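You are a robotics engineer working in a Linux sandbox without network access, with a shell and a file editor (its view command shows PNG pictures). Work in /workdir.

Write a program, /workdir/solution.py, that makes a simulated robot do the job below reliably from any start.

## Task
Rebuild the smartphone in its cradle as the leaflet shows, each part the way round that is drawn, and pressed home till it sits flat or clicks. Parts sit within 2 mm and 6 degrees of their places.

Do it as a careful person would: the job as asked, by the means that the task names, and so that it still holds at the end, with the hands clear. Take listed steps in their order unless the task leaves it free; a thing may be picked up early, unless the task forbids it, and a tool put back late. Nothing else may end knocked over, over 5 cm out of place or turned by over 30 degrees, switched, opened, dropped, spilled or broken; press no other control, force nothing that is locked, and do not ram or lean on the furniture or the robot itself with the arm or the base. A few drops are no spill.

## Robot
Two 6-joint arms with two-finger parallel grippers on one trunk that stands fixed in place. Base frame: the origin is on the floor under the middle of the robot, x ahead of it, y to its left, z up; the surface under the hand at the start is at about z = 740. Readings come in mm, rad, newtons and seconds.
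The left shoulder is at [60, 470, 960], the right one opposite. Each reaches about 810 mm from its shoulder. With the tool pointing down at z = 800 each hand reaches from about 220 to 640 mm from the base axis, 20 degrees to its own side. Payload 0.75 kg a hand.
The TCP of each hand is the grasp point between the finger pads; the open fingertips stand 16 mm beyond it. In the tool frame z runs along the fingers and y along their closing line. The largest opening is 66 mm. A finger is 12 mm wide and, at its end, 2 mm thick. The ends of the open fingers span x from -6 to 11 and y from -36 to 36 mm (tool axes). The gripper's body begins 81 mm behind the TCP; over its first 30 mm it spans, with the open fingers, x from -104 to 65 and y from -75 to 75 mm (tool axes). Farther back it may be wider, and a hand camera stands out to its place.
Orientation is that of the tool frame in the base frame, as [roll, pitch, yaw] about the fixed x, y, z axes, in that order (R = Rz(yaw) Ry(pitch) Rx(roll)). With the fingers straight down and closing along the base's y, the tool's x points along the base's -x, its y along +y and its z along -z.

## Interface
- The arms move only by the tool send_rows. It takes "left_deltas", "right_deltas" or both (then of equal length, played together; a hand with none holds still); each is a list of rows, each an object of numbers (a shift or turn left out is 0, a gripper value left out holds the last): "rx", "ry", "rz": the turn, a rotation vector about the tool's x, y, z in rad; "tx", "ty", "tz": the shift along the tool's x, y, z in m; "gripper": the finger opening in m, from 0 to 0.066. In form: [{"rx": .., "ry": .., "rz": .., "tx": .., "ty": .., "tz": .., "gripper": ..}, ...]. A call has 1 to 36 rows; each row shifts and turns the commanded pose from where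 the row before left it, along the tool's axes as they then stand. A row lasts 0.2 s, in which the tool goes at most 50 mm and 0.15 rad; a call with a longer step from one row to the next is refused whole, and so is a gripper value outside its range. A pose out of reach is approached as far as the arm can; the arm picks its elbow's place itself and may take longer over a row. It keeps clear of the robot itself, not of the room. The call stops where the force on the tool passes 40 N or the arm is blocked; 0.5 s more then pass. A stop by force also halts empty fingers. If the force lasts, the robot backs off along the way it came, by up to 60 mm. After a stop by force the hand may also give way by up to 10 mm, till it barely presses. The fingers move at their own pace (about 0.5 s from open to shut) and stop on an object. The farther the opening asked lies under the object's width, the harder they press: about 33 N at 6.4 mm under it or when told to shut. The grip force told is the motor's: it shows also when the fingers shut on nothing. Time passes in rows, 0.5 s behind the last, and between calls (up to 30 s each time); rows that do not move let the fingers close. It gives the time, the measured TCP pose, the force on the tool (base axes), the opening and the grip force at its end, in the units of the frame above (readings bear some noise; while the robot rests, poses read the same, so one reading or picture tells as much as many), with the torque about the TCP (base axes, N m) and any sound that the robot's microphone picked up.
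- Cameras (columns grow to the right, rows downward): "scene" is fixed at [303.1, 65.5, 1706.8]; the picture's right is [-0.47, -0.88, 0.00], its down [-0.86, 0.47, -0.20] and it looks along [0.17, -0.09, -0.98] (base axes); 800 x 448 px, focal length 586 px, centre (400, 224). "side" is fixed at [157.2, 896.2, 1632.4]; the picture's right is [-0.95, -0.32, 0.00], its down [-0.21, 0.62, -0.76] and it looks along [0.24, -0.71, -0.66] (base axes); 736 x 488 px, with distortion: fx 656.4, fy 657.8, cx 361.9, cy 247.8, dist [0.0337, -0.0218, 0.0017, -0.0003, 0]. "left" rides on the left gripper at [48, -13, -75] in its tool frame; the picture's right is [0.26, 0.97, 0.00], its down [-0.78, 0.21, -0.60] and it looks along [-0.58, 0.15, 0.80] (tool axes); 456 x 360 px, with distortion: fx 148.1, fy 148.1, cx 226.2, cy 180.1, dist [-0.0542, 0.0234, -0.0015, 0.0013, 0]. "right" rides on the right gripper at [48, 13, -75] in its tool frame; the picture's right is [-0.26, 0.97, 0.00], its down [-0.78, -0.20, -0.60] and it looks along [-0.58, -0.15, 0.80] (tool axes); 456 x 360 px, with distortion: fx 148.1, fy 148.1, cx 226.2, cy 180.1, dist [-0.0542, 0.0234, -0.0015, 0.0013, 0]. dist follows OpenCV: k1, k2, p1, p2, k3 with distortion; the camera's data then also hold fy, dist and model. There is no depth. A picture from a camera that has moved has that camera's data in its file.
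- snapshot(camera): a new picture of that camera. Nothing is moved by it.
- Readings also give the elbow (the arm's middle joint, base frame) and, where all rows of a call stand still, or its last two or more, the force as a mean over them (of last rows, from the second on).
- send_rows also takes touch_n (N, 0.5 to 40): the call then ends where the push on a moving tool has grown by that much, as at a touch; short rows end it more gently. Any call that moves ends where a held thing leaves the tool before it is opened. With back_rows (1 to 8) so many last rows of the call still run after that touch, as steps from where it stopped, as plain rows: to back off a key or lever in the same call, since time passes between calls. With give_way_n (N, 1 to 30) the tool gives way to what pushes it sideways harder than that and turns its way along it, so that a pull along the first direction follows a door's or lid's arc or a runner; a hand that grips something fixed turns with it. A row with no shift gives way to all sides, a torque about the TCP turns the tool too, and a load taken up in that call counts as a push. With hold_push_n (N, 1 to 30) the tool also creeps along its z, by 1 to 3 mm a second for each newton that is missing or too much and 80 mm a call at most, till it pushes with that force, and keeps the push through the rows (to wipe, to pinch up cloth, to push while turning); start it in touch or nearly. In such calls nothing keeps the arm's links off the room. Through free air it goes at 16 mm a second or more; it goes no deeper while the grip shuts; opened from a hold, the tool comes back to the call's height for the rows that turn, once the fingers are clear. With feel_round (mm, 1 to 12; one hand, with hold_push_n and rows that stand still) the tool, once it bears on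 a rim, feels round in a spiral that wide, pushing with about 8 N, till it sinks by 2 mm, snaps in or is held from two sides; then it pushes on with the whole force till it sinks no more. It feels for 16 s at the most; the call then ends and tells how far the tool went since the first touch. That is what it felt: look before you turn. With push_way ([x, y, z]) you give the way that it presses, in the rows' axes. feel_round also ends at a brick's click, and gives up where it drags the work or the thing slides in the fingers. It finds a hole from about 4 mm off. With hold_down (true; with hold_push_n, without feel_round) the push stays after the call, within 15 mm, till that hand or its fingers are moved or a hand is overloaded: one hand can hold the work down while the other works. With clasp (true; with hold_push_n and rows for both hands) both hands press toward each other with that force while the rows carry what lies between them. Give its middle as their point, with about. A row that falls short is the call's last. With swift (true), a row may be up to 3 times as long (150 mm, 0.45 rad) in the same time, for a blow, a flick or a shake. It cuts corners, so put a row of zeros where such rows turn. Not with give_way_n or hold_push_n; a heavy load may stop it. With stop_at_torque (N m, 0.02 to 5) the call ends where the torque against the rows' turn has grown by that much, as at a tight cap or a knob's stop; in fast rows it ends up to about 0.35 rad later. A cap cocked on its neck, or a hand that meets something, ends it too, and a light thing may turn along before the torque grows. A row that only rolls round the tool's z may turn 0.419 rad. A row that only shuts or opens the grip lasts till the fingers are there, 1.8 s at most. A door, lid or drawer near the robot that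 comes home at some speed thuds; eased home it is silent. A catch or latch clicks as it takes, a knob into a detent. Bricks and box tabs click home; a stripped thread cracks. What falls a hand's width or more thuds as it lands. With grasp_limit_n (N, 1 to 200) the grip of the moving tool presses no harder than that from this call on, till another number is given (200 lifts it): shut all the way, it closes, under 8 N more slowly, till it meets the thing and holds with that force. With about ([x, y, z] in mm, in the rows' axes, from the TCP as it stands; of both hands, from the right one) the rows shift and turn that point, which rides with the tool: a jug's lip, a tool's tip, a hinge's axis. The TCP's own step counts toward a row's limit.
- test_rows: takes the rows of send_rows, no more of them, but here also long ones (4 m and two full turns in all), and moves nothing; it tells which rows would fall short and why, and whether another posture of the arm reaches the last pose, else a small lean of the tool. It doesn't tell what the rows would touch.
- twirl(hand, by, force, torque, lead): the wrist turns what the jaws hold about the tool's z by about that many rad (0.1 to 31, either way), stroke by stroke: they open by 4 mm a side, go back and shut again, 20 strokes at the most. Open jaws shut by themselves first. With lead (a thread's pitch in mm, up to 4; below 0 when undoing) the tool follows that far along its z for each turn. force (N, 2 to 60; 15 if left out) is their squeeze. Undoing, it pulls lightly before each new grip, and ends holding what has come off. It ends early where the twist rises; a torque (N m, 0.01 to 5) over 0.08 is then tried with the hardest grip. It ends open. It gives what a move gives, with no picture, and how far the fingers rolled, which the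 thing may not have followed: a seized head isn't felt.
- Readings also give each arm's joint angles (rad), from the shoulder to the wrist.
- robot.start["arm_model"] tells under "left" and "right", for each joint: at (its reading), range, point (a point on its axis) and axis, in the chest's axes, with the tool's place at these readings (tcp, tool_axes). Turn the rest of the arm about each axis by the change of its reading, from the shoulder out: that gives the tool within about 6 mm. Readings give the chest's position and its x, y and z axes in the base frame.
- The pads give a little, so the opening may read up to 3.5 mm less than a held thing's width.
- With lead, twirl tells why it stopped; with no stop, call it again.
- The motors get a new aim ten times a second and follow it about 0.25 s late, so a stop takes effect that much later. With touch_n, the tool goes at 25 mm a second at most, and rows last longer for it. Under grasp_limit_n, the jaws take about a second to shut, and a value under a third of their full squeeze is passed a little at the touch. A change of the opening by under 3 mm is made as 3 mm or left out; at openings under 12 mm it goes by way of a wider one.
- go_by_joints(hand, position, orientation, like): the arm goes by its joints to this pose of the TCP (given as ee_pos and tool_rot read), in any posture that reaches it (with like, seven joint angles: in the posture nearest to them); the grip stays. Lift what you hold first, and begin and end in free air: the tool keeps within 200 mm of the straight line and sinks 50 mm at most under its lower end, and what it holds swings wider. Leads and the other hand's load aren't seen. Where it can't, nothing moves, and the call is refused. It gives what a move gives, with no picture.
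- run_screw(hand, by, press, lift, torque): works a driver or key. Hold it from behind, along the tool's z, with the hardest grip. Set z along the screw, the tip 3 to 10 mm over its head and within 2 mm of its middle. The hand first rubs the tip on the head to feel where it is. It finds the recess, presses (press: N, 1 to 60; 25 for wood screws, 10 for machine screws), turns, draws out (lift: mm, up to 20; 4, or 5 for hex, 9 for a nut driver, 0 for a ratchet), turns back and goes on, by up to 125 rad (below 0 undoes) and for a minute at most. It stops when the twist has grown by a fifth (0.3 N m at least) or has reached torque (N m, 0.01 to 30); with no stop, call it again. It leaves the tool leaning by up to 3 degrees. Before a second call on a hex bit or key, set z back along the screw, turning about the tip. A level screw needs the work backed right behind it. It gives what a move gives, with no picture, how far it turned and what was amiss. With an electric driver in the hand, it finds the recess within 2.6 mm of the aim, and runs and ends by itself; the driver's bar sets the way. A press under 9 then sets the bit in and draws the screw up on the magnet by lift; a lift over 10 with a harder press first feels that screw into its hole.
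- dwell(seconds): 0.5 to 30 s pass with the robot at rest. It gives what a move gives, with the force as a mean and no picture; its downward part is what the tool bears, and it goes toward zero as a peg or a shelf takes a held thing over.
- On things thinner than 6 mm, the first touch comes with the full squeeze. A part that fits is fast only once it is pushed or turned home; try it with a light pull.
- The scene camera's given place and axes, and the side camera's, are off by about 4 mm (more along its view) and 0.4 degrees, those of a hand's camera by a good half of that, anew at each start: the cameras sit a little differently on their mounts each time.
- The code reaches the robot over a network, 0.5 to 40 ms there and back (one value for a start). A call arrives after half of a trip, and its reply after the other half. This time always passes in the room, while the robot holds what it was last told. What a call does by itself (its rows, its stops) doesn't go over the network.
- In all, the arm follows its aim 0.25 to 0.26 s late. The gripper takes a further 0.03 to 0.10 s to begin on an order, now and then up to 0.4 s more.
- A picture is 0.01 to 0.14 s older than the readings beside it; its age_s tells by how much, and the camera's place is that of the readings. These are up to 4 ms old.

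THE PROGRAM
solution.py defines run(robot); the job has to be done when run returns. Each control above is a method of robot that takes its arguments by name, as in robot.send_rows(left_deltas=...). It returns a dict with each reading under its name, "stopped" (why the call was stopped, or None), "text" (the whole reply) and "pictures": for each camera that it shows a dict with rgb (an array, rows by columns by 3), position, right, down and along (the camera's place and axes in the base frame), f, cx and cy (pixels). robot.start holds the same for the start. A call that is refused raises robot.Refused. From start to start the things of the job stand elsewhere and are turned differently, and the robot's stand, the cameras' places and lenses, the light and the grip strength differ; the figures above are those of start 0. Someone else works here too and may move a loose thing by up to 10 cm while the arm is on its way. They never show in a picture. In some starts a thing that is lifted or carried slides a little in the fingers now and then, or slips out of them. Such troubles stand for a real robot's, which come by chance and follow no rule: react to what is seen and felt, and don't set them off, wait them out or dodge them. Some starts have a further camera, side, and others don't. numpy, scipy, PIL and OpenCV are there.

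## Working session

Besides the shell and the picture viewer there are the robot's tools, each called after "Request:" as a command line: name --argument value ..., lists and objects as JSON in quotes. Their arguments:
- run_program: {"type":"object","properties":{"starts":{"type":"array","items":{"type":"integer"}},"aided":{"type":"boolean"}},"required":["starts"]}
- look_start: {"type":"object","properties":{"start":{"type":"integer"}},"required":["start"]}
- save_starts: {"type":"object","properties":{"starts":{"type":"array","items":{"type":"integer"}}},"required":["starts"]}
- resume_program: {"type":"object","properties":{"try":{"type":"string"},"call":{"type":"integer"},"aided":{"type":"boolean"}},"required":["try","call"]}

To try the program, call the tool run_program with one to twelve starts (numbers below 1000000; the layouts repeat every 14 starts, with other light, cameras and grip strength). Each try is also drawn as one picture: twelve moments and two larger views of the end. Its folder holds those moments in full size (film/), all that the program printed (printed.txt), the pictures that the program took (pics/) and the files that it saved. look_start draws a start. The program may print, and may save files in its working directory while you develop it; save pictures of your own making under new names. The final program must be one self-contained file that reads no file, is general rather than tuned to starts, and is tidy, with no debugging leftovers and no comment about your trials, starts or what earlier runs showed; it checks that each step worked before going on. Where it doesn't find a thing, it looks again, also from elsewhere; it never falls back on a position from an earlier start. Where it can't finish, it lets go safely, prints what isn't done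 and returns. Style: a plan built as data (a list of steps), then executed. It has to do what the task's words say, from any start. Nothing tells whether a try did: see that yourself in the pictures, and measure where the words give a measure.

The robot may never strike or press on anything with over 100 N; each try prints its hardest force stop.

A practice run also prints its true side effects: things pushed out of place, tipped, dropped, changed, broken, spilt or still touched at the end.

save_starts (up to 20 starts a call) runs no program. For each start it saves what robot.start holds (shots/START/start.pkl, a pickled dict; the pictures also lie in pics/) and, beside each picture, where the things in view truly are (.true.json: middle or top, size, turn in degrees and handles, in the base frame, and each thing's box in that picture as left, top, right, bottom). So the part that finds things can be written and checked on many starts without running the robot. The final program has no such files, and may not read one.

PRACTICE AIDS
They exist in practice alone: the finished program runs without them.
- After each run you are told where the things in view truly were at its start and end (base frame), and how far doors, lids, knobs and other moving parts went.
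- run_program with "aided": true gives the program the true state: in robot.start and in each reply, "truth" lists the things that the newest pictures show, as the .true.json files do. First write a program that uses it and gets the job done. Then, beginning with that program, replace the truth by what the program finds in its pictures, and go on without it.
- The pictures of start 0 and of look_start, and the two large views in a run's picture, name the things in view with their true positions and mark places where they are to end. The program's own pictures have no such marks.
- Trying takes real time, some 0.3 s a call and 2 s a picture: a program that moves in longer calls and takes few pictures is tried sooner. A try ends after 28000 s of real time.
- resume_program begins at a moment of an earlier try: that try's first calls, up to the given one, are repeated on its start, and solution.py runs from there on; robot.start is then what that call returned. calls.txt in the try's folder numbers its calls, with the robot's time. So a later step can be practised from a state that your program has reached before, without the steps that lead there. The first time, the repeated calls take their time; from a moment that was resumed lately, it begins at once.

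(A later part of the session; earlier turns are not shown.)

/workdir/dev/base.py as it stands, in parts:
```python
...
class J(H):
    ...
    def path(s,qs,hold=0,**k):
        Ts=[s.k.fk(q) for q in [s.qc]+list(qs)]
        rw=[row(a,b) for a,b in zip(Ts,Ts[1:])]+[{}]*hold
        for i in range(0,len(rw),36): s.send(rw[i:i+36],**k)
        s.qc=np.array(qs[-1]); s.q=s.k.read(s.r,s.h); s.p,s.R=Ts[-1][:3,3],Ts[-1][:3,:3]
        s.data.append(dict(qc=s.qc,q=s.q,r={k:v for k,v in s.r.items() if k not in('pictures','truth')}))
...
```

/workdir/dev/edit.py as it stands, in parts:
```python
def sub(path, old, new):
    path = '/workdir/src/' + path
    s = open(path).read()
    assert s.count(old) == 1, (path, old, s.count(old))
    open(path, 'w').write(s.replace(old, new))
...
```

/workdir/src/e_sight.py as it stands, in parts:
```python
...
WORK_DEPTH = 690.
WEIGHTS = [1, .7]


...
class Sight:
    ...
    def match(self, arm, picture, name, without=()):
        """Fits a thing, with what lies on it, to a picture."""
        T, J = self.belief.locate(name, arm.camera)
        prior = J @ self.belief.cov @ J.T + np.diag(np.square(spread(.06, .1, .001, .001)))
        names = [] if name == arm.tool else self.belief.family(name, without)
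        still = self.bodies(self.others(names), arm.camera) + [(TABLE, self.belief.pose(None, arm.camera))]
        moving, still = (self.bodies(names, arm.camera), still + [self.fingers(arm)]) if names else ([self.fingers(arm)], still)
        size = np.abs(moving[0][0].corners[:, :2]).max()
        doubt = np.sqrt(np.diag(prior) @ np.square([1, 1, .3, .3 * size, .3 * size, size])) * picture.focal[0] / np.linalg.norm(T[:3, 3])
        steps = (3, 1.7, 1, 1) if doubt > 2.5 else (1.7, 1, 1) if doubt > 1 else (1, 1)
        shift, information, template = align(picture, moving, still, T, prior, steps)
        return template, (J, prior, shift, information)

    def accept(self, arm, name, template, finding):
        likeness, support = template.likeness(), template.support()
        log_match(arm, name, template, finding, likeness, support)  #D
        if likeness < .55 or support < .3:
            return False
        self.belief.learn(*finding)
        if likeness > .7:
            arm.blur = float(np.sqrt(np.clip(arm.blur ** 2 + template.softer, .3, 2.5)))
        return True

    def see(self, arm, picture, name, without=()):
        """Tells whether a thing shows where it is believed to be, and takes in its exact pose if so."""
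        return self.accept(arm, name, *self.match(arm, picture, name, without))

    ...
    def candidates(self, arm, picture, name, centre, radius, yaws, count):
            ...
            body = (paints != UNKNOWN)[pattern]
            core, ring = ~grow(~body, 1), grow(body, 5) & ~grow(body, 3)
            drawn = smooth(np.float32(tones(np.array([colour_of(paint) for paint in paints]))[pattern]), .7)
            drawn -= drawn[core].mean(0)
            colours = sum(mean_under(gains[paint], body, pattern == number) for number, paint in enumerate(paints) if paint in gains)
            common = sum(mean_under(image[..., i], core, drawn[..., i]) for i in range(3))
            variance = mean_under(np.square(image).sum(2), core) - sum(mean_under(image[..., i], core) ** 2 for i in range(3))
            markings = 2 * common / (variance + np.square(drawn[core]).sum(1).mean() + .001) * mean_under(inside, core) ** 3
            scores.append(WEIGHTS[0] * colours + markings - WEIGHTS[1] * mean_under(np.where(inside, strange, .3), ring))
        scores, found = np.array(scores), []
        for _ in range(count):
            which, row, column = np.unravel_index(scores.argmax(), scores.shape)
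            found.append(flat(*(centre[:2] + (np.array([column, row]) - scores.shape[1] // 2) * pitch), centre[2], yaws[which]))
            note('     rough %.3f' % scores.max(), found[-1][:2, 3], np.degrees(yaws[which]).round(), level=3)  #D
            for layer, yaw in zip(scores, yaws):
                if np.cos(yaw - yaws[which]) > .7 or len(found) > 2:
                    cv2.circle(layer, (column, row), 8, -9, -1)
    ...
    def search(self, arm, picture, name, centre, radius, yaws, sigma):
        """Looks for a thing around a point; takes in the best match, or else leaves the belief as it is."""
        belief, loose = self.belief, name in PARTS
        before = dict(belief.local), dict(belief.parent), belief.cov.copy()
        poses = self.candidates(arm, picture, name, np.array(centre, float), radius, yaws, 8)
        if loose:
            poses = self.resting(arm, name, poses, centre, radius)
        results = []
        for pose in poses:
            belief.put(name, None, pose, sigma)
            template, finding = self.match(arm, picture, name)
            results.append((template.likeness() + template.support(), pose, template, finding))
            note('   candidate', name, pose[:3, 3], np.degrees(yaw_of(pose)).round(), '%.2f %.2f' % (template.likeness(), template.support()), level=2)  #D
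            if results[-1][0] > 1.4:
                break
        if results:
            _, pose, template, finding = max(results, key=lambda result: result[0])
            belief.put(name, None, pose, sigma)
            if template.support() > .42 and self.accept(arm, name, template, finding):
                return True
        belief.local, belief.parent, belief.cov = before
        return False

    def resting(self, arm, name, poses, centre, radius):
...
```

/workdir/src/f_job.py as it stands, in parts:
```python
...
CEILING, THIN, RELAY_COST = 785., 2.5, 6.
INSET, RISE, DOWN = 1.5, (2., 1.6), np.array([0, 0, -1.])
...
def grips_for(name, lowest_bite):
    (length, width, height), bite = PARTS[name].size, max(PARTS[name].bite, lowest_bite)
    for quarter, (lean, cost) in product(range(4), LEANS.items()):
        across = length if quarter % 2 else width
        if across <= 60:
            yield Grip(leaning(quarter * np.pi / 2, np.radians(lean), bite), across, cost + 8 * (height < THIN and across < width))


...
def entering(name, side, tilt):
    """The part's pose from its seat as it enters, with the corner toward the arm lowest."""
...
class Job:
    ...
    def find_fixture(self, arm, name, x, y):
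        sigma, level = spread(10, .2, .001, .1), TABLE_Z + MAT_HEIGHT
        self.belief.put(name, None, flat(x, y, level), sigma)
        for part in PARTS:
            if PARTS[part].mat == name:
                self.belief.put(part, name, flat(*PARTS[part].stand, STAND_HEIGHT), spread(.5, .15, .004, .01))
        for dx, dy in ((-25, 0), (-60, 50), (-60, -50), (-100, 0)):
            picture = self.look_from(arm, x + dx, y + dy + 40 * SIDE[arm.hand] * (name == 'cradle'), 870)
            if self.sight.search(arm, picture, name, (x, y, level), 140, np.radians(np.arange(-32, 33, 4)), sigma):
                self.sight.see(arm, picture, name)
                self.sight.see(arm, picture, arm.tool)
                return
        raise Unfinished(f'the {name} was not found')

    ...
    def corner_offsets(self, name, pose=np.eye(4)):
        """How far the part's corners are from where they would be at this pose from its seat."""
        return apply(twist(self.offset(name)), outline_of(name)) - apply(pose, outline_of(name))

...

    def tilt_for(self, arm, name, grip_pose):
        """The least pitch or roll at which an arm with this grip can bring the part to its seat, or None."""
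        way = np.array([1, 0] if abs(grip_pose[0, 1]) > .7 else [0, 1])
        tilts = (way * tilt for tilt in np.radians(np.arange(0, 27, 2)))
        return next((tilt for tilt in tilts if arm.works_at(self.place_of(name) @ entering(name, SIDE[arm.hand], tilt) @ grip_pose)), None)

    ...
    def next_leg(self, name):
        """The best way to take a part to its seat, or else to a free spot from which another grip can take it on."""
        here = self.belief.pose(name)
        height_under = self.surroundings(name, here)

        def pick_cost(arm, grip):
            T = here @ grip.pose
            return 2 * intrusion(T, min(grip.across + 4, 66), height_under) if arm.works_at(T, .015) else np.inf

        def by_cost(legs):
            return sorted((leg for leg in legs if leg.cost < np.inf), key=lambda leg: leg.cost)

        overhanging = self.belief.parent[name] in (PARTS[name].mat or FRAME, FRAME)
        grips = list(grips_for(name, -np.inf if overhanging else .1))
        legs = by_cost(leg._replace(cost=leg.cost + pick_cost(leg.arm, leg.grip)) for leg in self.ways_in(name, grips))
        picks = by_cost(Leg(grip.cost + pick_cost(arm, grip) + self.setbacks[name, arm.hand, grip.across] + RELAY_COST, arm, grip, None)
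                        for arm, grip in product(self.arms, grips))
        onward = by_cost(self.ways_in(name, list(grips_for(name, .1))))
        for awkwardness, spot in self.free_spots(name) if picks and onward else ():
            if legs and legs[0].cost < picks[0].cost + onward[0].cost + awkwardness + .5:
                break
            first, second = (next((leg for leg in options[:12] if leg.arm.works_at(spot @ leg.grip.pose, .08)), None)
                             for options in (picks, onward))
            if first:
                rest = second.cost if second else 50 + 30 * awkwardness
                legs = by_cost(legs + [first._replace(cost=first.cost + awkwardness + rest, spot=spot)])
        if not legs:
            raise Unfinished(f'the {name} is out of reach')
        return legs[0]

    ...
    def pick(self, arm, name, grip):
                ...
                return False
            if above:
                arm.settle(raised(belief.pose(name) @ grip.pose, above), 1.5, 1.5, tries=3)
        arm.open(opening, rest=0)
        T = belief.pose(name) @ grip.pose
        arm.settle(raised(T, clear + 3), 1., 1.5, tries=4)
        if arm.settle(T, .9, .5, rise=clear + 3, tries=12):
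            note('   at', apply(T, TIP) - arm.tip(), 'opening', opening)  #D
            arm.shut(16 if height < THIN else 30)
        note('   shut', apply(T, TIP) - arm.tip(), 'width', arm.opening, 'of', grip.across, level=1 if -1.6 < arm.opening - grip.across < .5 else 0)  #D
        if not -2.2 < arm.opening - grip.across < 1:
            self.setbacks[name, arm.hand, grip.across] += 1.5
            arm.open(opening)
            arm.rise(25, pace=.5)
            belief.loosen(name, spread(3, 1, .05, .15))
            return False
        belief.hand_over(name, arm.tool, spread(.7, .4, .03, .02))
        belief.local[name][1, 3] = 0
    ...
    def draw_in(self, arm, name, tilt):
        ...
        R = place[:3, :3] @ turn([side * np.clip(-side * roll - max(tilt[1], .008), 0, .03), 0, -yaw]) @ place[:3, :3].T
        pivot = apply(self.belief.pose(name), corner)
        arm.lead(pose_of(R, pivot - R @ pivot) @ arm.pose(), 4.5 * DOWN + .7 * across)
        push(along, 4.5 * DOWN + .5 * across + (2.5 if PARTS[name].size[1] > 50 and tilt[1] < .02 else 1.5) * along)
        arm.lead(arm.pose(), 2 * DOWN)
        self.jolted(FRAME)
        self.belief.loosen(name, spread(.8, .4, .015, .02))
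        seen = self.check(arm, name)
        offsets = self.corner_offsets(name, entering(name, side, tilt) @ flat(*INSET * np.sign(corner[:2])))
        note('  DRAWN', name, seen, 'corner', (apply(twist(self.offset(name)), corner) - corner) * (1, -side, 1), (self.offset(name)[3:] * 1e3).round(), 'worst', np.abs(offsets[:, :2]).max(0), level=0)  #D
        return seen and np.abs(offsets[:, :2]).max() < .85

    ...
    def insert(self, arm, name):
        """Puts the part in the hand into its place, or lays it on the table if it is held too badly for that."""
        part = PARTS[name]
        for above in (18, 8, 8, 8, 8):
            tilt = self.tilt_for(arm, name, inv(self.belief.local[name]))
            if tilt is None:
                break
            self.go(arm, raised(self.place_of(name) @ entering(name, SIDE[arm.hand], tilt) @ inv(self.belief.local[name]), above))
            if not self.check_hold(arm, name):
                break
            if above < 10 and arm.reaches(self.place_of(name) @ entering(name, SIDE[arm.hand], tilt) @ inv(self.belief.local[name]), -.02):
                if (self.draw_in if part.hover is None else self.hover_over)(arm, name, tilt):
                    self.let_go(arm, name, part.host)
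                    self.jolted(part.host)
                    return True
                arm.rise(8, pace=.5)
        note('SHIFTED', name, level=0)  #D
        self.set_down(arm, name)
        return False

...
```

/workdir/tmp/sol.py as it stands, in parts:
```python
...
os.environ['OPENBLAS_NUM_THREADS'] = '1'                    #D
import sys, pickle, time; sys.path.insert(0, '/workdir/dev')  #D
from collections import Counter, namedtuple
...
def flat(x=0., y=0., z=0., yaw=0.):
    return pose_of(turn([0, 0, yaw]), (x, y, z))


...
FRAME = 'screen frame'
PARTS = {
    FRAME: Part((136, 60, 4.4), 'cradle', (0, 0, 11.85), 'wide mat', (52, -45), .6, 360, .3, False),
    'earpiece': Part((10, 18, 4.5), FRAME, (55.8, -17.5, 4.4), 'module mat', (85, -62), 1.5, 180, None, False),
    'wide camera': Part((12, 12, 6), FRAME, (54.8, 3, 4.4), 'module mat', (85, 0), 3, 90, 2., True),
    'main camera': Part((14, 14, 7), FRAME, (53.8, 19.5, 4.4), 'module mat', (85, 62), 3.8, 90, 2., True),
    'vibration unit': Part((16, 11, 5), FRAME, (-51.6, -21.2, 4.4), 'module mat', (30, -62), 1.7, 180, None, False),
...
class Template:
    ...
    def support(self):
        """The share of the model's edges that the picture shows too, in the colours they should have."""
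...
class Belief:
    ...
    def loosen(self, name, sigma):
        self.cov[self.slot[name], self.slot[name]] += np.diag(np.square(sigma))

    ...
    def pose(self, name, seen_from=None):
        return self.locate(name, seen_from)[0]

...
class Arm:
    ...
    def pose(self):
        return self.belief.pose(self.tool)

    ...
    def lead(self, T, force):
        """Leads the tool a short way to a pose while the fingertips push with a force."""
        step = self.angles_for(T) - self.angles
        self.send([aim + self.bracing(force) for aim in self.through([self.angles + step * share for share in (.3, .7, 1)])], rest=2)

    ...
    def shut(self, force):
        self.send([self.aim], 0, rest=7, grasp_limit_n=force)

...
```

```bash
cd /workdir && cat > tmp/ed.py <<'E'
import sys; sys.path.insert(0,'/workdir/dev')
from edit import *
sub('e_sight.py', "\nWEIGHTS = [1, .7]", "")
sub('e_sight.py', "WEIGHTS[0] * colours + markings - WEIGHTS[1] * mean", "colours + markings - .7 * mean")
sub('e_sight.py', "steps = (3, 1.7, 1, 1) if doubt > 2.5 else (1.7, 1, 1) if doubt > 1 else (1, 1)", "steps = [step for step, limit in ((6, 6), (3, 2.5), (1.7, 1)) if doubt > limit and size > 6 * step] + [1, 1]")
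sub('e_sight.py', "        if likeness < .55 or support < .3:", "        if likeness < (.3 if self.belief.parent[name] == arm.tool else .55) or support < .3:")
sub('e_sight.py', '''            if template.support() > .42 and self.accept(arm, name, template, finding):
                return True
''', '''            if template.support() > .42 and self.accept(arm, name, template, finding):
                belief.loosen(name, sigma / 2)
                self.see(arm, picture, name)
                return True
''')
sub('f_job.py', '''                self.sight.see(arm, picture, name)
                self.sight.see(arm, picture, arm.tool)
''', '''                self.sight.see(arm, picture, 'cradle')
                self.sight.see(arm, picture, arm.tool)
''')
sub('f_job.py', '''            arm.shut(16 if height < THIN else 30)
''', '''            if height < THIN and not self.overhangs(name):
                arm.lead(arm.pose(), 1.5 * DOWN)
            arm.shut(16 if height < THIN else 30)
''')
sub('f_job.py', '''        overhanging = self.belief.parent[name] in (PARTS[name].mat or FRAME, FRAME)
        grips = list(grips_for(name, -np.inf if overhanging else .1))
''', '''        grips = list(grips_for(name, -np.inf if self.overhangs(name) else .1))
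''')
sub('f_job.py', '''    def tilt_for(self''', '''    def overhangs(self, name):
        """Tells whether the fingertips can reach below a part's underside."""
        return self.belief.parent[name] in (PARTS[name].mat or FRAME, FRAME)

    def tilt_for(self''')
sub('f_job.py', '''        offsets = self.corner_offsets(name, entering(name, side, tilt) @ flat(*INSET * np.sign(corner[:2])))
''', '''        short = -np.sign(corner[:2]) * self.corner_offsets(name, pose @ flat(*INSET * np.sign(corner[:2])))[:, :2]
''')
sub('f_job.py', "'worst', np.abs(offsets[:, :2]).max(0), level=0)", "'worst', np.array([short.min(), short.max()]), level=0)")
sub('f_job.py', "return seen and np.abs(offsets[:, :2]).max() < .85", "return seen and short.min() > -1.35 and short.max() < .85")
sub('f_job.py', "for above in (18, 8, 8, 8, 8):", "for above in (18, 8, 8, 8):")
E
python3 tmp/ed.py; sed -i "s/a=max(map(float,re.search(r'worst \\\\\[(.\*)\\\\\]',l)\[1\].split()));/a=max(map(float,re.search(r'worst \\\\[(.*)\\\\]',l)[1].split()),key=abs);/" tmp/sum.py; grep -n "worst" tmp/sum.py; python3 build.py debug v=-1
```

```text
16:            a=max(map(float,re.search(r'worst \[(.*)\]',l)[1].split()),key=abs); line+=f" D{a:.1f}"+('' if ' True ' in l else '?')
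```

Request:
run_program --starts '[18,23,16,20,21,22]' --aided true

```text
start 18: the program ran to its end; ended at 688 s after 461 calls; force stops 0; side effects: none; picture: runs/036_start18/film.png
truly, at the start (base frame, mm): screen frame middle [570.0, 149.0, 756.0], turned -84.0 degrees; earpiece middle [553.0, -305.0, 755.0], turned -104.0 degrees; loudspeaker middle [530.0, -171.0, 756.0], turned -104.0 degrees; vibration unit middle [500.0, -292.0, 756.0], turned -104.0 degrees; main board middle [434.0, 136.0, 755.0], turned -84.0 degrees; flat battery pack middle [425.0, 226.0, 756.0], turned -84.0 degrees; main camera middle [583.0, -185.0, 756.0], turned -104.0 degrees; wide camera middle [568.0, -245.0, 756.0], turned -104.0 degrees; charging socket block middle [515.0, -232.0, 756.0], turned -104.0 degrees; chip shield middle [470.0, -184.0, 754.0], turned -104.0 degrees; card reader middle [453.0, -252.0, 754.0], turned -104.0 degrees; board cover middle [417.0, -161.0, 754.0], turned -104.0 degrees; speaker cover middle [395.0, -248.0, 754.0], turned -104.0 degrees; back cover middle [534.0, 320.0, 748.0], turned 64.0 degrees; module mat middle [486.0, -224.0, 746.0], turned -104.0 degrees; wide parts mat middle [514.0, 189.0, 746.0], turned -84.0 degrees
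truly, at the end (base frame, mm): screen frame middle [540.0, -5.0, 761.0], turned -90.0 degrees; earpiece middle [596.0, -23.0, 764.0], turned -90.0 degrees; loudspeaker middle [488.0, 11.0, 765.0], turned -90.0 degrees; vibration unit middle [488.0, -27.0, 765.0], turned -90.0 degrees; main board middle [570.0, -9.0, 765.0], turned -86.0 degrees; flat battery pack middle [425.0, 226.0, 756.0], turned -84.0 degrees; main camera middle [594.0, 15.0, 766.0], turned -90.0 degrees; wide camera middle [595.0, -2.0, 765.0], turned -91.0 degrees; charging socket block middle [488.0, -11.0, 765.0], turned -89.0 degrees; chip shield middle [573.0, 5.0, 767.0], turned -86.0 degrees; card reader middle [570.0, -23.0, 768.0], turned -90.0 degrees; board cover middle [417.0, -161.0, 754.0], turned -104.0 degrees; speaker cover middle [395.0, -248.0, 754.0], turned -104.0 degrees; back cover middle [534.0, 320.0, 748.0], turned 64.0 degrees; wide parts mat middle [514.0, 189.0, 746.0], turned -84.0 degrees; wide plug middle [355.0, -508.0, 744.0], turned -90.0 degrees
Traceback (most recent call last):
  File "solution.py", line 1537, in run
    try: experiment(job)
         ~~~~~~~~~~^^^^^
  File "solution.py", line 1526, in experiment
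    action(job, *names)
    ~~~~~~^^^^^^^^^^^^^
  File "solution.py", line 1415, in fit
    elif self.carry(name):
         ~~~~~~~~~~^^^^^^
  File "solution.py", line 1347, in carry
    leg = self.next_leg(name)
  File "solution.py", line 1187, in next_leg
    raise Unfinished(f'the {name} is out of reach')
<run_path>.Unfinished: the chip shield is out of reach

END calls 461 pictures 112 cpu 48

start 23: the program ran to its end; ended at 1100 s after 589 calls; force stops 0; side effects: none; picture: runs/036_start23/film.png
truly, at the start (base frame, mm): screen frame middle [531.0, 227.0, 756.0], turned -88.0 degrees; earpiece middle [579.0, -154.0, 755.0], turned -87.0 degrees; loudspeaker middle [518.0, -33.0, 756.0], turned -87.0 degrees; vibration unit middle [524.0, -157.0, 756.0], turned -87.0 degrees; main board middle [394.0, 222.0, 755.0], turned -88.0 degrees; flat battery pack middle [391.0, 312.0, 756.0], turned -88.0 degrees; main camera middle [573.0, -30.0, 756.0], turned -87.0 degrees; wide camera middle [576.0, -92.0, 756.0], turned -87.0 degrees; charging socket block middle [521.0, -95.0, 756.0], turned -87.0 degrees; chip shield middle [464.0, -63.0, 754.0], turned -87.0 degrees; card reader middle [468.0, -133.0, 754.0], turned -87.0 degrees; board cover middle [407.0, -56.0, 754.0], turned -87.0 degrees; speaker cover middle [412.0, -146.0, 754.0], turned -87.0 degrees; back cover middle [514.0, 391.0, 749.0], turned -15.0 degrees; module mat middle [491.0, -96.0, 746.0], turned -87.0 degrees; wide plug middle [354.0, -408.0, 744.0], turned -90.0 degrees
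truly, at the end (base frame, mm): screen frame middle [540.0, 95.0, 761.0], turned -90.0 degrees; earpiece middle [595.0, 78.0, 764.0], turned -90.0 degrees; loudspeaker middle [488.0, 111.0, 765.0], turned -90.0 degrees; vibration unit middle [488.0, 74.0, 765.0], turned -89.0 degrees; main board middle [571.0, 95.0, 764.0], turned -90.0 degrees; flat battery pack middle [391.0, 312.0, 756.0], turned -88.0 degrees; main camera middle [594.0, 115.0, 766.0], turned -90.0 degrees; wide camera middle [595.0, 98.0, 765.0], turned -91.0 degrees; charging socket block middle [488.0, 90.0, 765.0], turned -92.0 degrees; chip shield middle [464.0, -63.0, 754.0], turned -87.0 degrees; card reader middle [571.0, 81.0, 766.0], turned -90.0 degrees; board cover middle [407.0, -56.0, 754.0], turned -87.0 degrees; speaker cover middle [412.0, -146.0, 754.0], turned -87.0 degrees; back cover middle [514.0, 391.0, 749.0], turned -15.0 degrees; module mat middle [491.0, -96.0, 746.0], turned -87.0 degrees; wide parts mat middle [477.0, 270.0, 746.0], turned -88.0 degrees
Traceback (most recent call last):
  File "solution.py", line 1537, in run
    try: experiment(job)
         ~~~~~~~~~~^^^^^
  File "solution.py", line 1526, in experiment
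    action(job, *names)
    ~~~~~~^^^^^^^^^^^^^
  File "solution.py", line 1420, in fit
    raise Unfinished(f'the {name} could not be fitted')
<run_path>.Unfinished: the chip shield could not be fitted

END calls 589 pictures 141 cpu 66

start 16: the program ran to its end; ended at 1039 s after 711 calls; force stops 0; side effects: none; picture: runs/036_start16/film.png
truly, at the start (base frame, mm): screen frame middle [552.0, 103.0, 756.0], turned -78.0 degrees; earpiece middle [548.0, -359.0, 755.0], turned -104.0 degrees; loudspeaker middle [526.0, -225.0, 756.0], turned -104.0 degrees; vibration unit middle [495.0, -345.0, 756.0], turned -104.0 degrees; main board middle [418.0, 75.0, 755.0], turned -78.0 degrees; flat battery pack middle [400.0, 163.0, 756.0], turned -78.0 degrees; main camera middle [579.0, -239.0, 756.0], turned -104.0 degrees; wide camera middle [564.0, -299.0, 756.0], turned -104.0 degrees; charging socket block middle [510.0, -285.0, 756.0], turned -104.0 degrees; chip shield middle [466.0, -238.0, 754.0], turned -104.0 degrees; card reader middle [448.0, -306.0, 754.0], turned -104.0 degrees; board cover middle [413.0, -214.0, 754.0], turned -104.0 degrees; speaker cover middle [391.0, -301.0, 754.0], turned -104.0 degrees; back cover middle [525.0, 219.0, 750.0], turned -93.0 degrees; wide parts mat middle [492.0, 136.0, 746.0], turned -78.0 degrees; module mat middle [481.0, -278.0, 746.0], turned -104.0 degrees
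truly, at the end (base frame, mm): screen frame middle [540.0, -55.0, 761.0], turned -90.0 degrees; loudspeaker middle [488.0, -39.0, 765.0], turned -90.0 degrees; vibration unit middle [488.0, -76.0, 765.0], turned -90.0 degrees; main board middle [572.0, -55.0, 764.0], turned -90.0 degrees; flat battery pack middle [529.0, -55.0, 765.0], turned -90.0 degrees; main camera middle [594.0, -35.0, 766.0], turned -92.0 degrees; wide camera middle [595.0, -52.0, 765.0], turned -89.0 degrees; charging socket block middle [489.0, -60.0, 765.0], turned -90.0 degrees; chip shield middle [572.0, -43.0, 766.0], turned -91.0 degrees; card reader middle [572.0, -69.0, 766.0], turned -90.0 degrees; board cover middle [572.0, -55.0, 768.0], turned -91.0 degrees; speaker cover middle [489.0, -55.0, 768.0], turned -90.0 degrees; back cover middle [540.0, -55.0, 766.0], turned -90.0 degrees; power button middle [385.0, 470.0, 754.0], turned -90.0 degrees; module mat middle [481.0, -278.0, 746.0], turned -104.0 degrees; top cap middle [444.0, 505.0, 751.0], turned -90.0 degrees
FINISHED
END calls 711 pictures 172 cpu 68

start 20: the program ran to its end; ended at 366 s after 242 calls; force stops 0; side effects: none; picture: runs/036_start20/film.png
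truly, at the start (base frame, mm): screen frame middle [540.0, 188.0, 756.0], turned -101.0 degrees; earpiece middle [575.0, -265.0, 755.0], turned -100.0 degrees; loudspeaker middle [542.0, -133.0, 756.0], turned -100.0 degrees; vibration unit middle [521.0, -256.0, 756.0], turned -100.0 degrees; main board middle [405.0, 215.0, 755.0], turned -101.0 degrees; flat battery pack middle [423.0, 303.0, 756.0], turned -101.0 degrees; main camera middle [596.0, -143.0, 756.0], turned -100.0 degrees; wide camera middle [585.0, -204.0, 756.0], turned -100.0 degrees; charging socket block middle [531.0, -195.0, 756.0], turned -100.0 degrees; chip shield middle [483.0, -151.0, 754.0], turned -100.0 degrees; card reader middle [471.0, -220.0, 754.0], turned -100.0 degrees; board cover middle [428.0, -131.0, 754.0], turned -100.0 degrees; speaker cover middle [413.0, -220.0, 754.0], turned -100.0 degrees; back cover middle [523.0, 305.0, 750.0], turned -15.0 degrees; module mat middle [502.0, -189.0, 746.0], turned -100.0 degrees; wide parts mat middle [497.0, 242.0, 746.0], turned -101.0 degrees
truly, at the end (base frame, mm): screen frame middle [540.0, 45.0, 761.0], turned -90.0 degrees; earpiece middle [598.0, 27.0, 765.0], turned -92.0 degrees; loudspeaker middle [542.0, -133.0, 756.0], turned -100.0 degrees; vibration unit middle [521.0, -256.0, 756.0], turned -100.0 degrees; main board middle [405.0, 215.0, 755.0], turned -101.0 degrees; flat battery pack middle [423.0, 303.0, 756.0], turned -101.0 degrees; main camera middle [594.0, 65.0, 766.0], turned -89.0 degrees; wide camera middle [660.0, 32.0, 743.0], turned 147.0 degrees; charging socket block middle [531.0, -195.0, 756.0], turned -100.0 degrees; chip shield middle [483.0, -151.0, 754.0], turned -100.0 degrees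; card reader middle [471.0, -220.0, 754.0], turned -100.0 degrees; board cover middle [428.0, -131.0, 754.0], turned -100.0 degrees; speaker cover middle [413.0, -220.0, 754.0], turned -100.0 degrees; back cover middle [523.0, 305.0, 750.0], turned -15.0 degrees; wide parts mat middle [497.0, 242.0, 746.0], turned -101.0 degrees; wide plug middle [355.0, -458.0, 744.0], turned -90.0 degrees
Traceback (most recent call last):
  File "solution.py", line 1537, in run
    try: experiment(job)
         ~~~~~~~~~~^^^^^
  File "solution.py", line 1526, in experiment
    action(job, *names)
    ~~~~~~^^^^^^^^^^^^^
  File "solution.py", line 1426, in confirm
    self.fit(name)
    ~~~~~~~~^^^^^^
  File "solution.py", line 1415, in fit
    elif self.carry(name):
         ~~~~~~~~~~^^^^^^
  File "solution.py", line 1347, in carry
    leg = self.next_leg(name)
  File "solution.py", line 1187, in next_leg
    raise Unfinished(f'the {name} is out of reach')
<run_path>.Unfinished: the earpiece is out of reach

END calls 242 pictures 54 cpu 22

start 21: the program ran to its end; ended at 1217 s after 809 calls; force stops 1, the hardest at 40 N; side effects: none; picture: runs/036_start21/film.png
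truly, at the start (base frame, mm): screen frame middle [565.0, 200.0, 756.0], turned -94.0 degrees; earpiece middle [579.0, -274.0, 755.0], turned -95.0 degrees; loudspeaker middle [535.0, -146.0, 756.0], turned -95.0 degrees; vibration unit middle [524.0, -270.0, 756.0], turned -95.0 degrees; main board middle [429.0, 211.0, 755.0], turned -94.0 degrees; flat battery pack middle [436.0, 300.0, 756.0], turned -94.0 degrees; main camera middle [590.0, -151.0, 756.0], turned -95.0 degrees; wide camera middle [584.0, -213.0, 756.0], turned -95.0 degrees; charging socket block middle [529.0, -208.0, 756.0], turned -95.0 degrees; chip shield middle [478.0, -168.0, 754.0], turned -95.0 degrees; card reader middle [472.0, -238.0, 754.0], turned -95.0 degrees; board cover middle [422.0, -153.0, 754.0], turned -95.0 degrees; speaker cover middle [414.0, -243.0, 754.0], turned -95.0 degrees; back cover middle [496.0, 121.0, 750.0], turned -102.0 degrees; module mat middle [500.0, -205.0, 746.0], turned -95.0 degrees; wide plug middle [354.0, -458.0, 744.0], turned -90.0 degrees
truly, at the end (base frame, mm): screen frame middle [540.0, 45.0, 761.0], turned -90.0 degrees; earpiece middle [596.0, 27.0, 764.0], turned -90.0 degrees; loudspeaker middle [488.0, 60.0, 765.0], turned -90.0 degrees; vibration unit middle [488.0, 23.0, 765.0], turned -89.0 degrees; main board middle [572.0, 45.0, 764.0], turned -90.0 degrees; flat battery pack middle [528.0, 45.0, 765.0], turned -90.0 degrees; main camera middle [594.0, 64.0, 766.0], turned -92.0 degrees; wide camera middle [595.0, 48.0, 765.0], turned -90.0 degrees; charging socket block middle [488.0, 39.0, 765.0], turned -89.0 degrees; chip shield middle [572.0, 56.0, 766.0], turned -92.0 degrees; card reader middle [572.0, 31.0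, 766.0], turned -90.0 degrees; board cover middle [572.0, 45.0, 768.0], turned -89.0 degrees; speaker cover middle [488.0, 45.0, 768.0], turned -90.0 degrees; back cover middle [540.0, 45.0, 766.0], turned -90.0 degrees; wide plug middle [354.0, -458.0, 744.0], turned -90.0 degrees; wide parts mat middle [517.0, 249.0, 746.0], turned -94.0 degrees
FINISHED
END calls 809 pictures 180 cpu 72

start 22: the program ran to its end; ended at 921 s after 640 calls; force stops 0; side effects: none; picture: runs/036_start22/film.png
truly, at the start (base frame, mm): screen frame middle [553.0, 155.0, 756.0], turned -75.0 degrees; earpiece middle [607.0, -311.0, 755.0], turned -93.0 degrees; loudspeaker middle [559.0, -184.0, 756.0], turned -93.0 degrees; vibration unit middle [553.0, -308.0, 756.0], turned -93.0 degrees; main board middle [421.0, 120.0, 755.0], turned -75.0 degrees; flat battery pack middle [398.0, 207.0, 756.0], turned -75.0 degrees; main camera middle [614.0, -187.0, 756.0], turned -93.0 degrees; wide camera middle [611.0, -249.0, 756.0], turned -93.0 degrees; charging socket block middle [556.0, -246.0, 756.0], turned -93.0 degrees; chip shield middle [503.0, -208.0, 754.0], turned -93.0 degrees; card reader middle [499.0, -278.0, 754.0], turned -93.0 degrees; board cover middle [446.0, -195.0, 754.0], turned -93.0 degrees; speaker cover middle [442.0, -285.0, 754.0], turned -93.0 degrees; back cover middle [510.0, 272.0, 750.0], turned 53.0 degrees; wide parts mat middle [491.0, 185.0, 746.0], turned -75.0 degrees; module mat middle [526.0, -244.0, 746.0], turned -93.0 degrees
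truly, at the end (base frame, mm): screen frame middle [540.0, -55.0, 761.0], turned -90.0 degrees; earpiece middle [596.0, -72.0, 764.0], turned -90.0 degrees; loudspeaker middle [488.0, -39.0, 765.0], turned -90.0 degrees; vibration unit middle [489.0, -76.0, 765.0], turned -90.0 degrees; main board middle [572.0, -54.0, 764.0], turned -90.0 degrees; flat battery pack middle [529.0, -55.0, 765.0], turned -90.0 degrees; main camera middle [594.0, -35.0, 766.0], turned -92.0 degrees; wide camera middle [595.0, -52.0, 765.0], turned -91.0 degrees; charging socket block middle [489.0, -60.0, 765.0], turned -88.0 degrees; chip shield middle [572.0, -43.0, 766.0], turned -89.0 degrees; card reader middle [572.0, -68.0, 766.0], turned -91.0 degrees; board cover middle [572.0, -55.0, 768.0], turned -90.0 degrees; speaker cover middle [489.0, -55.0, 768.0], turned -90.0 degrees; back cover middle [540.0, -55.0, 766.0], turned -90.0 degrees; power button middle [385.0, 470.0, 754.0], turned -90.0 degrees; top cap middle [444.0, 505.0, 751.0], turned -90.0 degrees
FINISHED
END calls 640 pictures 158 cpu 64
```

```bash
cd /workdir && python3 tmp/sum.py 036_start18 036_start23 036_start16 036_start20 036_start21 036_start22
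```

```text
== 036_start18
screen fr: l0/36t4 H2/0.0 (0.2,0.3) @38
earpiece: r0/28t10 D0.4 (0.2,0.5) @70
wide came: r0/36t16 H2/0.0 (0.5,1.5) P11+ (0.4,0.6) @114
main came: r0/28> l0/36t10 H5/0.0 (0.3,1.0) P11+ (0.3,-0.1) @176
vibration: r0/28t0 D0.7 (1.3,1.7)[y-6 t8] l0/28t0 D0.8 (0.5,-0.0) @253
loudspeak: r0/28t0 D0.6 (0.3,0.1) @286
charging : r90/28t0 H1/0.0 (1.1,1.7) P16+ (0.4,0.7) @333
main boar: l0/36t10 D-0.5 (0.3,0.6) @372
card read: r0/36t2 H2/0.0 (1.1,2.3)[y2 t2] P6+ (1.8,1.2) @413
chip shie: r0/36t12 H3/0.5 (0.9,2.2)[y3 t4] P27- (3.0,1.4) END calls 461 pictures 112 cpu 48
== 036_start23
screen fr: l0/28t0 H1/0.0 (0.3,0.2) @37
earpiece: r0/28> l0/28t0 D0.2 (0.3,-0.1) @86
wide came: r0/28> l0/28t0 found l0/28t0 H0/0.0 (0.4,1.3) P11+ (0.2,0.3) @146
main came: r0/36> l0/28t0 H4/0.0 (0.2,0.8) P11+ (0.2,-0.1) @207
vibration: r90/36t0 D0.3 (0.6,0.1) @247
loudspeak: r0/28> l0/28t0 D-0.8 (0.1,0.3) @300
charging : r0/28> l0/28t0 H5/0.8 (0.6,1.2) P11+ (0.5,0.4) @365
main boar: l0/28t0 D-0.2 (0.2,0.2) @404
card read: r0/28> l0/28t0 H0/0.0 (0.1,1.6) P6+ (0.3,0.6) @462
chip shie: l-90/36t0 found l-90/28t0 found l-90/36t0 found l-90/28t0 found l-90/28t0 found l-90/28t0 found l-90/28t0 found l-90/28t0 found l-90/28t0 found l-90/28t0 found l-90/28t0 found l-90/28t0 found l-90/28t0 found l-90/28t0 found l-90/36t0 found l-90/28t0 found END calls 589 pictures 141 cpu 66
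== 036_start16
screen fr: l0/28> r0/28t0 <stopped  (): the held thing left t> DROP@39 found r0/28t0 H1/0.0 (0.5,0.2) @69
earpiece: r0/28t0 D-0.3 (0.2,0.1) @100
wide came: r0/36t0 H1/0.0 (0.3,1.2) P11+ (0.3,0.5) @140
main came: r0/36t2 H1/0.0 (0.5,0.6) P11+ (0.5,-0.5) @180
vibration: r0/28t0 D-1.8 D-4.3 D-2.7 SHIFT r90/28t0 D-0.2 (0.5,0.1) @273
loudspeak: r0/28t0 D0.5 (0.3,0.2) @306
charging : r90/28t0 H0/0.0 (0.7,1.6) P22+ (0.4,0.7) @349
main boar: r0/28t0 D-0.2 (0.1,0.4) @386
card read: r0/28t0 H3/0.0 (0.2,1.6) P6+ (0.3,0.5) @428
chip shie: r0/36t0 H3/0.4 (1.0,1.2) P11+ (0.4,0.2) @473
battery: l0/28> r0/28t0 <stopped  (): the held thing left t> DROP@510 found r90/28t0 D-0.7 (0.4,0.7) @547
speaker c: r0/28t0 H2/0.0 (0.9,0.9) P16+ (1.1,-0.4) @598
board cov: r0/28t0 H1/0.0 (1.1,1.5) P16+ (0.8,0.7) @641
back cove: l0/28> r0/28t0 H2/0.0 (0.7,0.2) P27+ (0.8,-0.8) @710
 FINISHED END calls 711 pictures 172 cpu 68
== 036_start20
screen fr: l0/28t0 H2/0.0 (0.3,0.2) @37
earpiece: r0/28> l0/28t0 D-0.2 (0.3,0.2) @92
wide came: r0/28> l0/36t0 H0/0.0 (0.5,1.3) P27- (0.7,1.6) P27- (0.6,0.2) @174
main came: r0/28> l0/36t0 H3/0.0 (0.2,1.1) P11+ (0.2,-0.1) @236
  ? ear (2.0,1.8) END calls 242 pictures 54 cpu 22
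== 036_start21
screen fr: l0/28t0 H3/0.0 (0.7,0.5) @43
earpiece: r0/28> l0/28t0 D0.5 (0.4,0.1) @95
wide came: r0/28> l0/36t0 H8/0.0 (0.2,1.1) P27- (0.5,1.4) P27- (0.6,1.3) l0/36t0 H6/0.0 (0.3,0.9) P11+ (0.4,0.1) @236
main came: r0/28> l0/36t0 H0/0.0 (0.4,1.1) <stopped  (): the force on the tool> P27- (0.5,1.0) P11+ (0.6,0.1) @319
vibration: r0/28t0 D0.5 (0.3,0.1) @360
loudspeak: r90/36t0 D-0.6 (0.3,0.3) @395
charging : r90/36t0 H0/0.0 (0.4,1.3) P11+ (0.2,0.5) @443
main boar: l0/28t0 D-0.8 (0.2,-0.2) @485
card read: r0/28> l0/36t0 H1/0.0 (0.1,1.9) P6+ (0.2,0.6) @543
chip shie: r0/28> l0/28t0 H2/0.3 (0.3,1.4) P11+ (0.5,0.2) @605
battery: l-90/28t0 D0.5 (0.2,0.4) @642
speaker c: r0/36t4 H5/0.0 (0.6,1.6) P16+ (0.5,0.1) @695
board cov: r0/28> l0/36t0 H2/0.0 (0.1,0.9) P16+ (0.3,-0.2) @758
back cove: l0/28t0 H1/0.0 (0.5,0.3) P16+ (1.2,-0.8) @808
 FINISHED END calls 809 pictures 180 cpu 72
== 036_start22
screen fr: l0/28> r0/28t0 H1/0.0 (0.1,0.3) @54
earpiece: r0/28t0 D-0.5 (0.2,0.3) @86
wide came: r0/36t0 H1/0.0 (0.1,1.4) P11+ (0.2,0.4) @125
main came: r0/36t6 H2/1.2 (0.6,0.8) P11+ (0.5,-0.2) @164
vibration: r0/28t0 D0.7 (0.3,0.0) @202
loudspeak: r0/28t0 D-0.2 (0.2,0.1) @236
charging : r90/28t0 H5/0.0 (1.2,1.9) P11+ (0.6,0.6) @291
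main boar: l0/28> r0/28t0 D-0.4 (0.3,0.3) @347
card read: r0/28t0 H2/0.0 (0.1,1.5) P6+ (0.1,0.6) @384
chip shie: r0/36t0 H2/0.0 (0.8,1.5) P11+ (0.4,0.1) @428
battery: l0/28> r0/28t0 D-0.3 (0.4,0.6) @486
speaker c: r0/28t0 H1/0.0 (0.7,1.1) P16+ (0.3,-0.5) @534
board cov: r0/36t0 H1/0.0 (0.7,2.0) P16+ (0.8,0.9) @577
back cove: l0/20> r0/28t0 H0/0.0 (1.1,0.1) P16+ (0.8,-0.8) @639
 FINISHED END calls 640 pictures 158 cpu 64
```

```bash
cd /workdir && sed -n '/placed wide camera/,/done wide/p' runs/036_start20/trace.txt | grep -v "see . cradle\|see . screen" | cut -c1-175; sed -n '/placed main camera/,/done main c/p' runs/036_start21/trace.txt | grep "push\|NEWS\|PRESSED" | cut -c1-175
```

```text
CK 136 placed wide camera t=214 truth [595.0, 48.0, 766.0] yaw -91.0 tilt 0 [763.0, 769.0]
   run t=217.2 miss [0.49 0.15 1.78] [ 1.97 -5.45 -0.36] F [-8.1  8.8  1.7] sag [  0.  -3.   8.  -7. -10.   0.] q [-0.76  1.01  0.96  0.47  0.6   2.39]
   run t=218.8 miss [-0.98 -0.47 -1.99] [ 1.25  2.4  -2.1 ] F [-8.8  9.   2.6] sag [-1. -4.  6. -6. -8. -3.] q [-0.76  1.02  0.96  0.49  0.59  2.37]
   run t=220.3 miss [0.45 1.64 0.77] [-4.68 -1.31 -2.16] F [-7.2  8.6  3.6] sag [-1. -3.  6. -8. -8. -4.] q [-0.77  1.03  0.94  0.49  0.61  2.37]
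   run t=221.8 miss [1.99 2.4  1.1 ] [ 1.15 -1.62  8.7 ] F [-8.   9.8  3.2] sag [ 0. -2.  7. -8. -8.  0.] q [-0.77  1.02  0.96  0.48  0.59  2.38]
   run t=223.4 miss [ 2.04  0.23 -0.51] [-0.36 -0.06  0.19] F [-10.5   8.4   2.1] sag [ 1. -2.  7. -8. -8.  1.] q [-0.77  1.02  0.97  0.49  0.59  2.37]
   run t=224.9 miss [-0.25  1.89 -0.3 ] [ 2.58 -1.16 -2.09] F [-9.5  8.8  3.5] sag [ 1. -2.  7. -8. -8.  1.] q [-0.77  1.03  0.95  0.48  0.59  2.37]
   push 6 [0.91 0.68 1.5 ] F [-2.6  2.7  8.5] aim1 1.058 False
   push 11 [1.25 0.26 2.23] F [ 8.1 -6.5 13.3] aim1 1.075 False
   push 16 [ 1.67 -0.08  2.53] F [ 11.3 -10.3  18. ] aim1 1.092 False
   push 22 [ 3.19 -1.18  3.22] F [ 4.5 -1.9 26.2] aim1 1.113 False
   push 27 [ 4.64 -1.5   3.61] F [ 5.4 -4.3 33.8] aim1 1.130 False
  PRESSED wide camera 27 False
   run t=235.7 miss [-2.23  0.92  1.25] [-0.07 -2.71 -2.87] F [-9.8 10.8  1.2] sag [-1. -1.  7. -7. -9. -3.] q [-0.83  1.1   0.7   0.57  0.94  2.05]
  picture 32 t=235.7
   see l wide camera     like 0.90 sup 0.75 shift [ 0.36 -0.48 -0.06] [-0. 15. -2.] chi 0.5 blur 0.55
   run t=238.1 miss [ 0.56 -1.59 -2.55] [-5.49  0.12 -3.41] F [-6.5  9.6  1.4] sag [ -1.  -2.   4. -10.  -7.  -5.] q [-0.93  0.92  1.07  0.68  0.85  1.82]
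  picture 33 t=238.1
   see l wide camera     like 0.93 sup 0.78 shift [ 0.   -0.07  1.03] [-11.  -9.  15.] chi 1.5 blur 0.55
   run t=240.6 miss [-1.22 -1.03  1.07] [-2.64  1.68  2.58] F [-5.8  6.5  2.4] sag [ -2.  -4.   5. -11.  -3.   1.] q [-0.79  0.79  1.34  0.73  0.65  1.85]
  picture 34 t=240.6
   see l wide camera     like 0.94 sup 0.78 shift [-0.25 -0.14  0.55] [-6.  4.  0.] chi 1.6 blur 0.59
  INSPECT wide camera 3 [  0.12  -0.56   1.39 -17.89  10.33  13.48] misfit [0.65 1.56]
   run t=243.1 miss [2.43 0.4  0.96] [ 0.51 -6.18 -0.73] F [-8.6  9.5  2.9] sag [  0.  -3.   7. -10.  -8.   2.] q [-0.77  1.01  0.96  0.47  0.61  2.39]
   run t=244.7 miss [-0.81  1.02  0.11] [-0.35 -2.76 -4.24] F [-6.3  6.6  2.5] sag [ -1.  -2.   6. -10.  -9.  -0.] q [-0.77  1.03  0.94  0.47  0.61  2.38]
   run t=246.2 miss [-0.75 -0.74 -0.93] [1.56 7.8  0.81] F [-4.4  4.8  2.9] sag [-1. -2.  6. -8. -6.  1.] q [-0.77  1.02  0.96  0.49  0.59  2.37]
   run t=247.8 miss [-0.21 -1.54  2.92] [-4.17 -5.72 -8.46] F [-8.5  9.4  2.3] sag [ -1.  -3.   6. -10.  -7.  -2.] q [-0.76  1.03  0.95  0.48  0.61  2.37]
   run t=249.3 miss [ 0.14 -0.94  1.15] [-1.64  0.03 -4.28] F [-7.8  8.7  2.6] sag [ -1.  -3.   7. -10.  -7.  -3.] q [-0.77  1.03  0.95  0.49  0.6   2.37]
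   run t=250.9 miss [ 1.1  -0.03 -0.84] [ 0.86 -2.92 -0.7 ] F [-7.7  9.6  1.4] sag [ -1.  -3.   7. -10.  -7.  -3.] q [-0.77  1.03  0.95  0.48  0.6   2.37]
   push 6 [ 2.26 -0.6   1.73] F [ 1.1 -0.4  7.2] aim1 1.054 False
   push 11 [ 3.85 -0.94  2.79] F [ 2.8 -1.2 12.9] aim1 1.071 False
   push 16 [ 4.23 -1.26  3.13] F [ 2.3  0.3 21.2] aim1 1.088 False
   push 22 [ 5.39 -2.14  3.79] F [ 5.1 -4.3 26.6] aim1 1.109 False
   push 27 [12.09 -2.84  9.94] F [ 5.1 -4.8 33.2] aim1 1.126 False
  PRESSED wide camera 27 False
   run t=261.8 miss [ 0.58  0.93 -0.1 ] [ 1.76 -4.21 -0.96] F [-10.1  10.7   1.4] sag [ -1.  -2.   6. -10.  -9.  -1.] q [-0.83  1.09  0.72  0.57  0.93  2.05]
  picture 35 t=261.8
   see l wide camera     like 0.63 sup 0.32 shift [ 0.25 -0.22  0.03] [1. 2. 0.] chi 0.2 blur 0.55
   run t=264.2 miss [ 0.59 -0.38 -0.38] [-3.7   2.32 -2.08] F [-8.5  9.5  2.4] sag [ -0.  -3.   6. -13.  -4.  -2.] q [-0.93  0.92  1.07  0.69  0.85  1.81]
  picture 36 t=264.2
   see l wide camera     like 0.62 sup 0.32 shift [ 0.08 -0.38 -0.05] [-20.  -2.  -4.] chi 1.0 blur 0.55
   run t=266.6 miss [ 0.36  1.1  -1.32] [ 6.05 -3.55  2.96] F [-5.5  6.   2. ] sag [ 0. -2.  5. -6. -6.  2.] q [-0.79  0.78  1.34  0.72  0.66  1.86]
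  picture 37 t=266.6
   see l wide camera     like 0.67 sup 0.33 shift [-0.02 -0.05  0.16] [-1. -0. -2.] chi 0.5 blur 0.57
  INSPECT wide camera 3 [  0.27  -0.57   0.09 -19.68  -0.59  -5.28] misfit [0.6  0.21]
CK 174 done wide camera t=267 truth [660.0, 32.0, 743.0] yaw 147.0 tilt 0 [740.0, 746.0]
   push 6 [ 1.35 -0.55  1.34] F [-4.6  5.9  9.1] aim1 1.045 False
   push 11 [ 1.69 -0.59  1.77] F [-0.8  2.  13.2] aim1 1.062 False
   push 16 [ 2.13 -0.79  1.98] F [ 3.7 -1.1 18.3] aim1 1.079 False
   push 22 [ 5.2  -1.83  3.13] F [11.5 -8.4 26.5] aim1 1.099 False
NEWS 442.1 ['stopped in row 3 (left hand): the force on the tool passed its limit at 40 N (the readings are from after the stop); the commanded pose is now the measured one']
   push 27 [11.76 -1.58  5.43] F [-5.1  2.5  3.9] aim1 1.021 False
  PRESSED main camera 27 False
   push 6 [ 0.55 -1.05  1.77] F [-5.6  4.9  9.3] aim1 1.006 False
NEWS 463.7 ['heard: snap']
   push 11 [ 1.2  -1.19  2.76] F [ 1.9 -1.3 13.8] aim1 1.023 True
  PRESSED main camera 11 True
```

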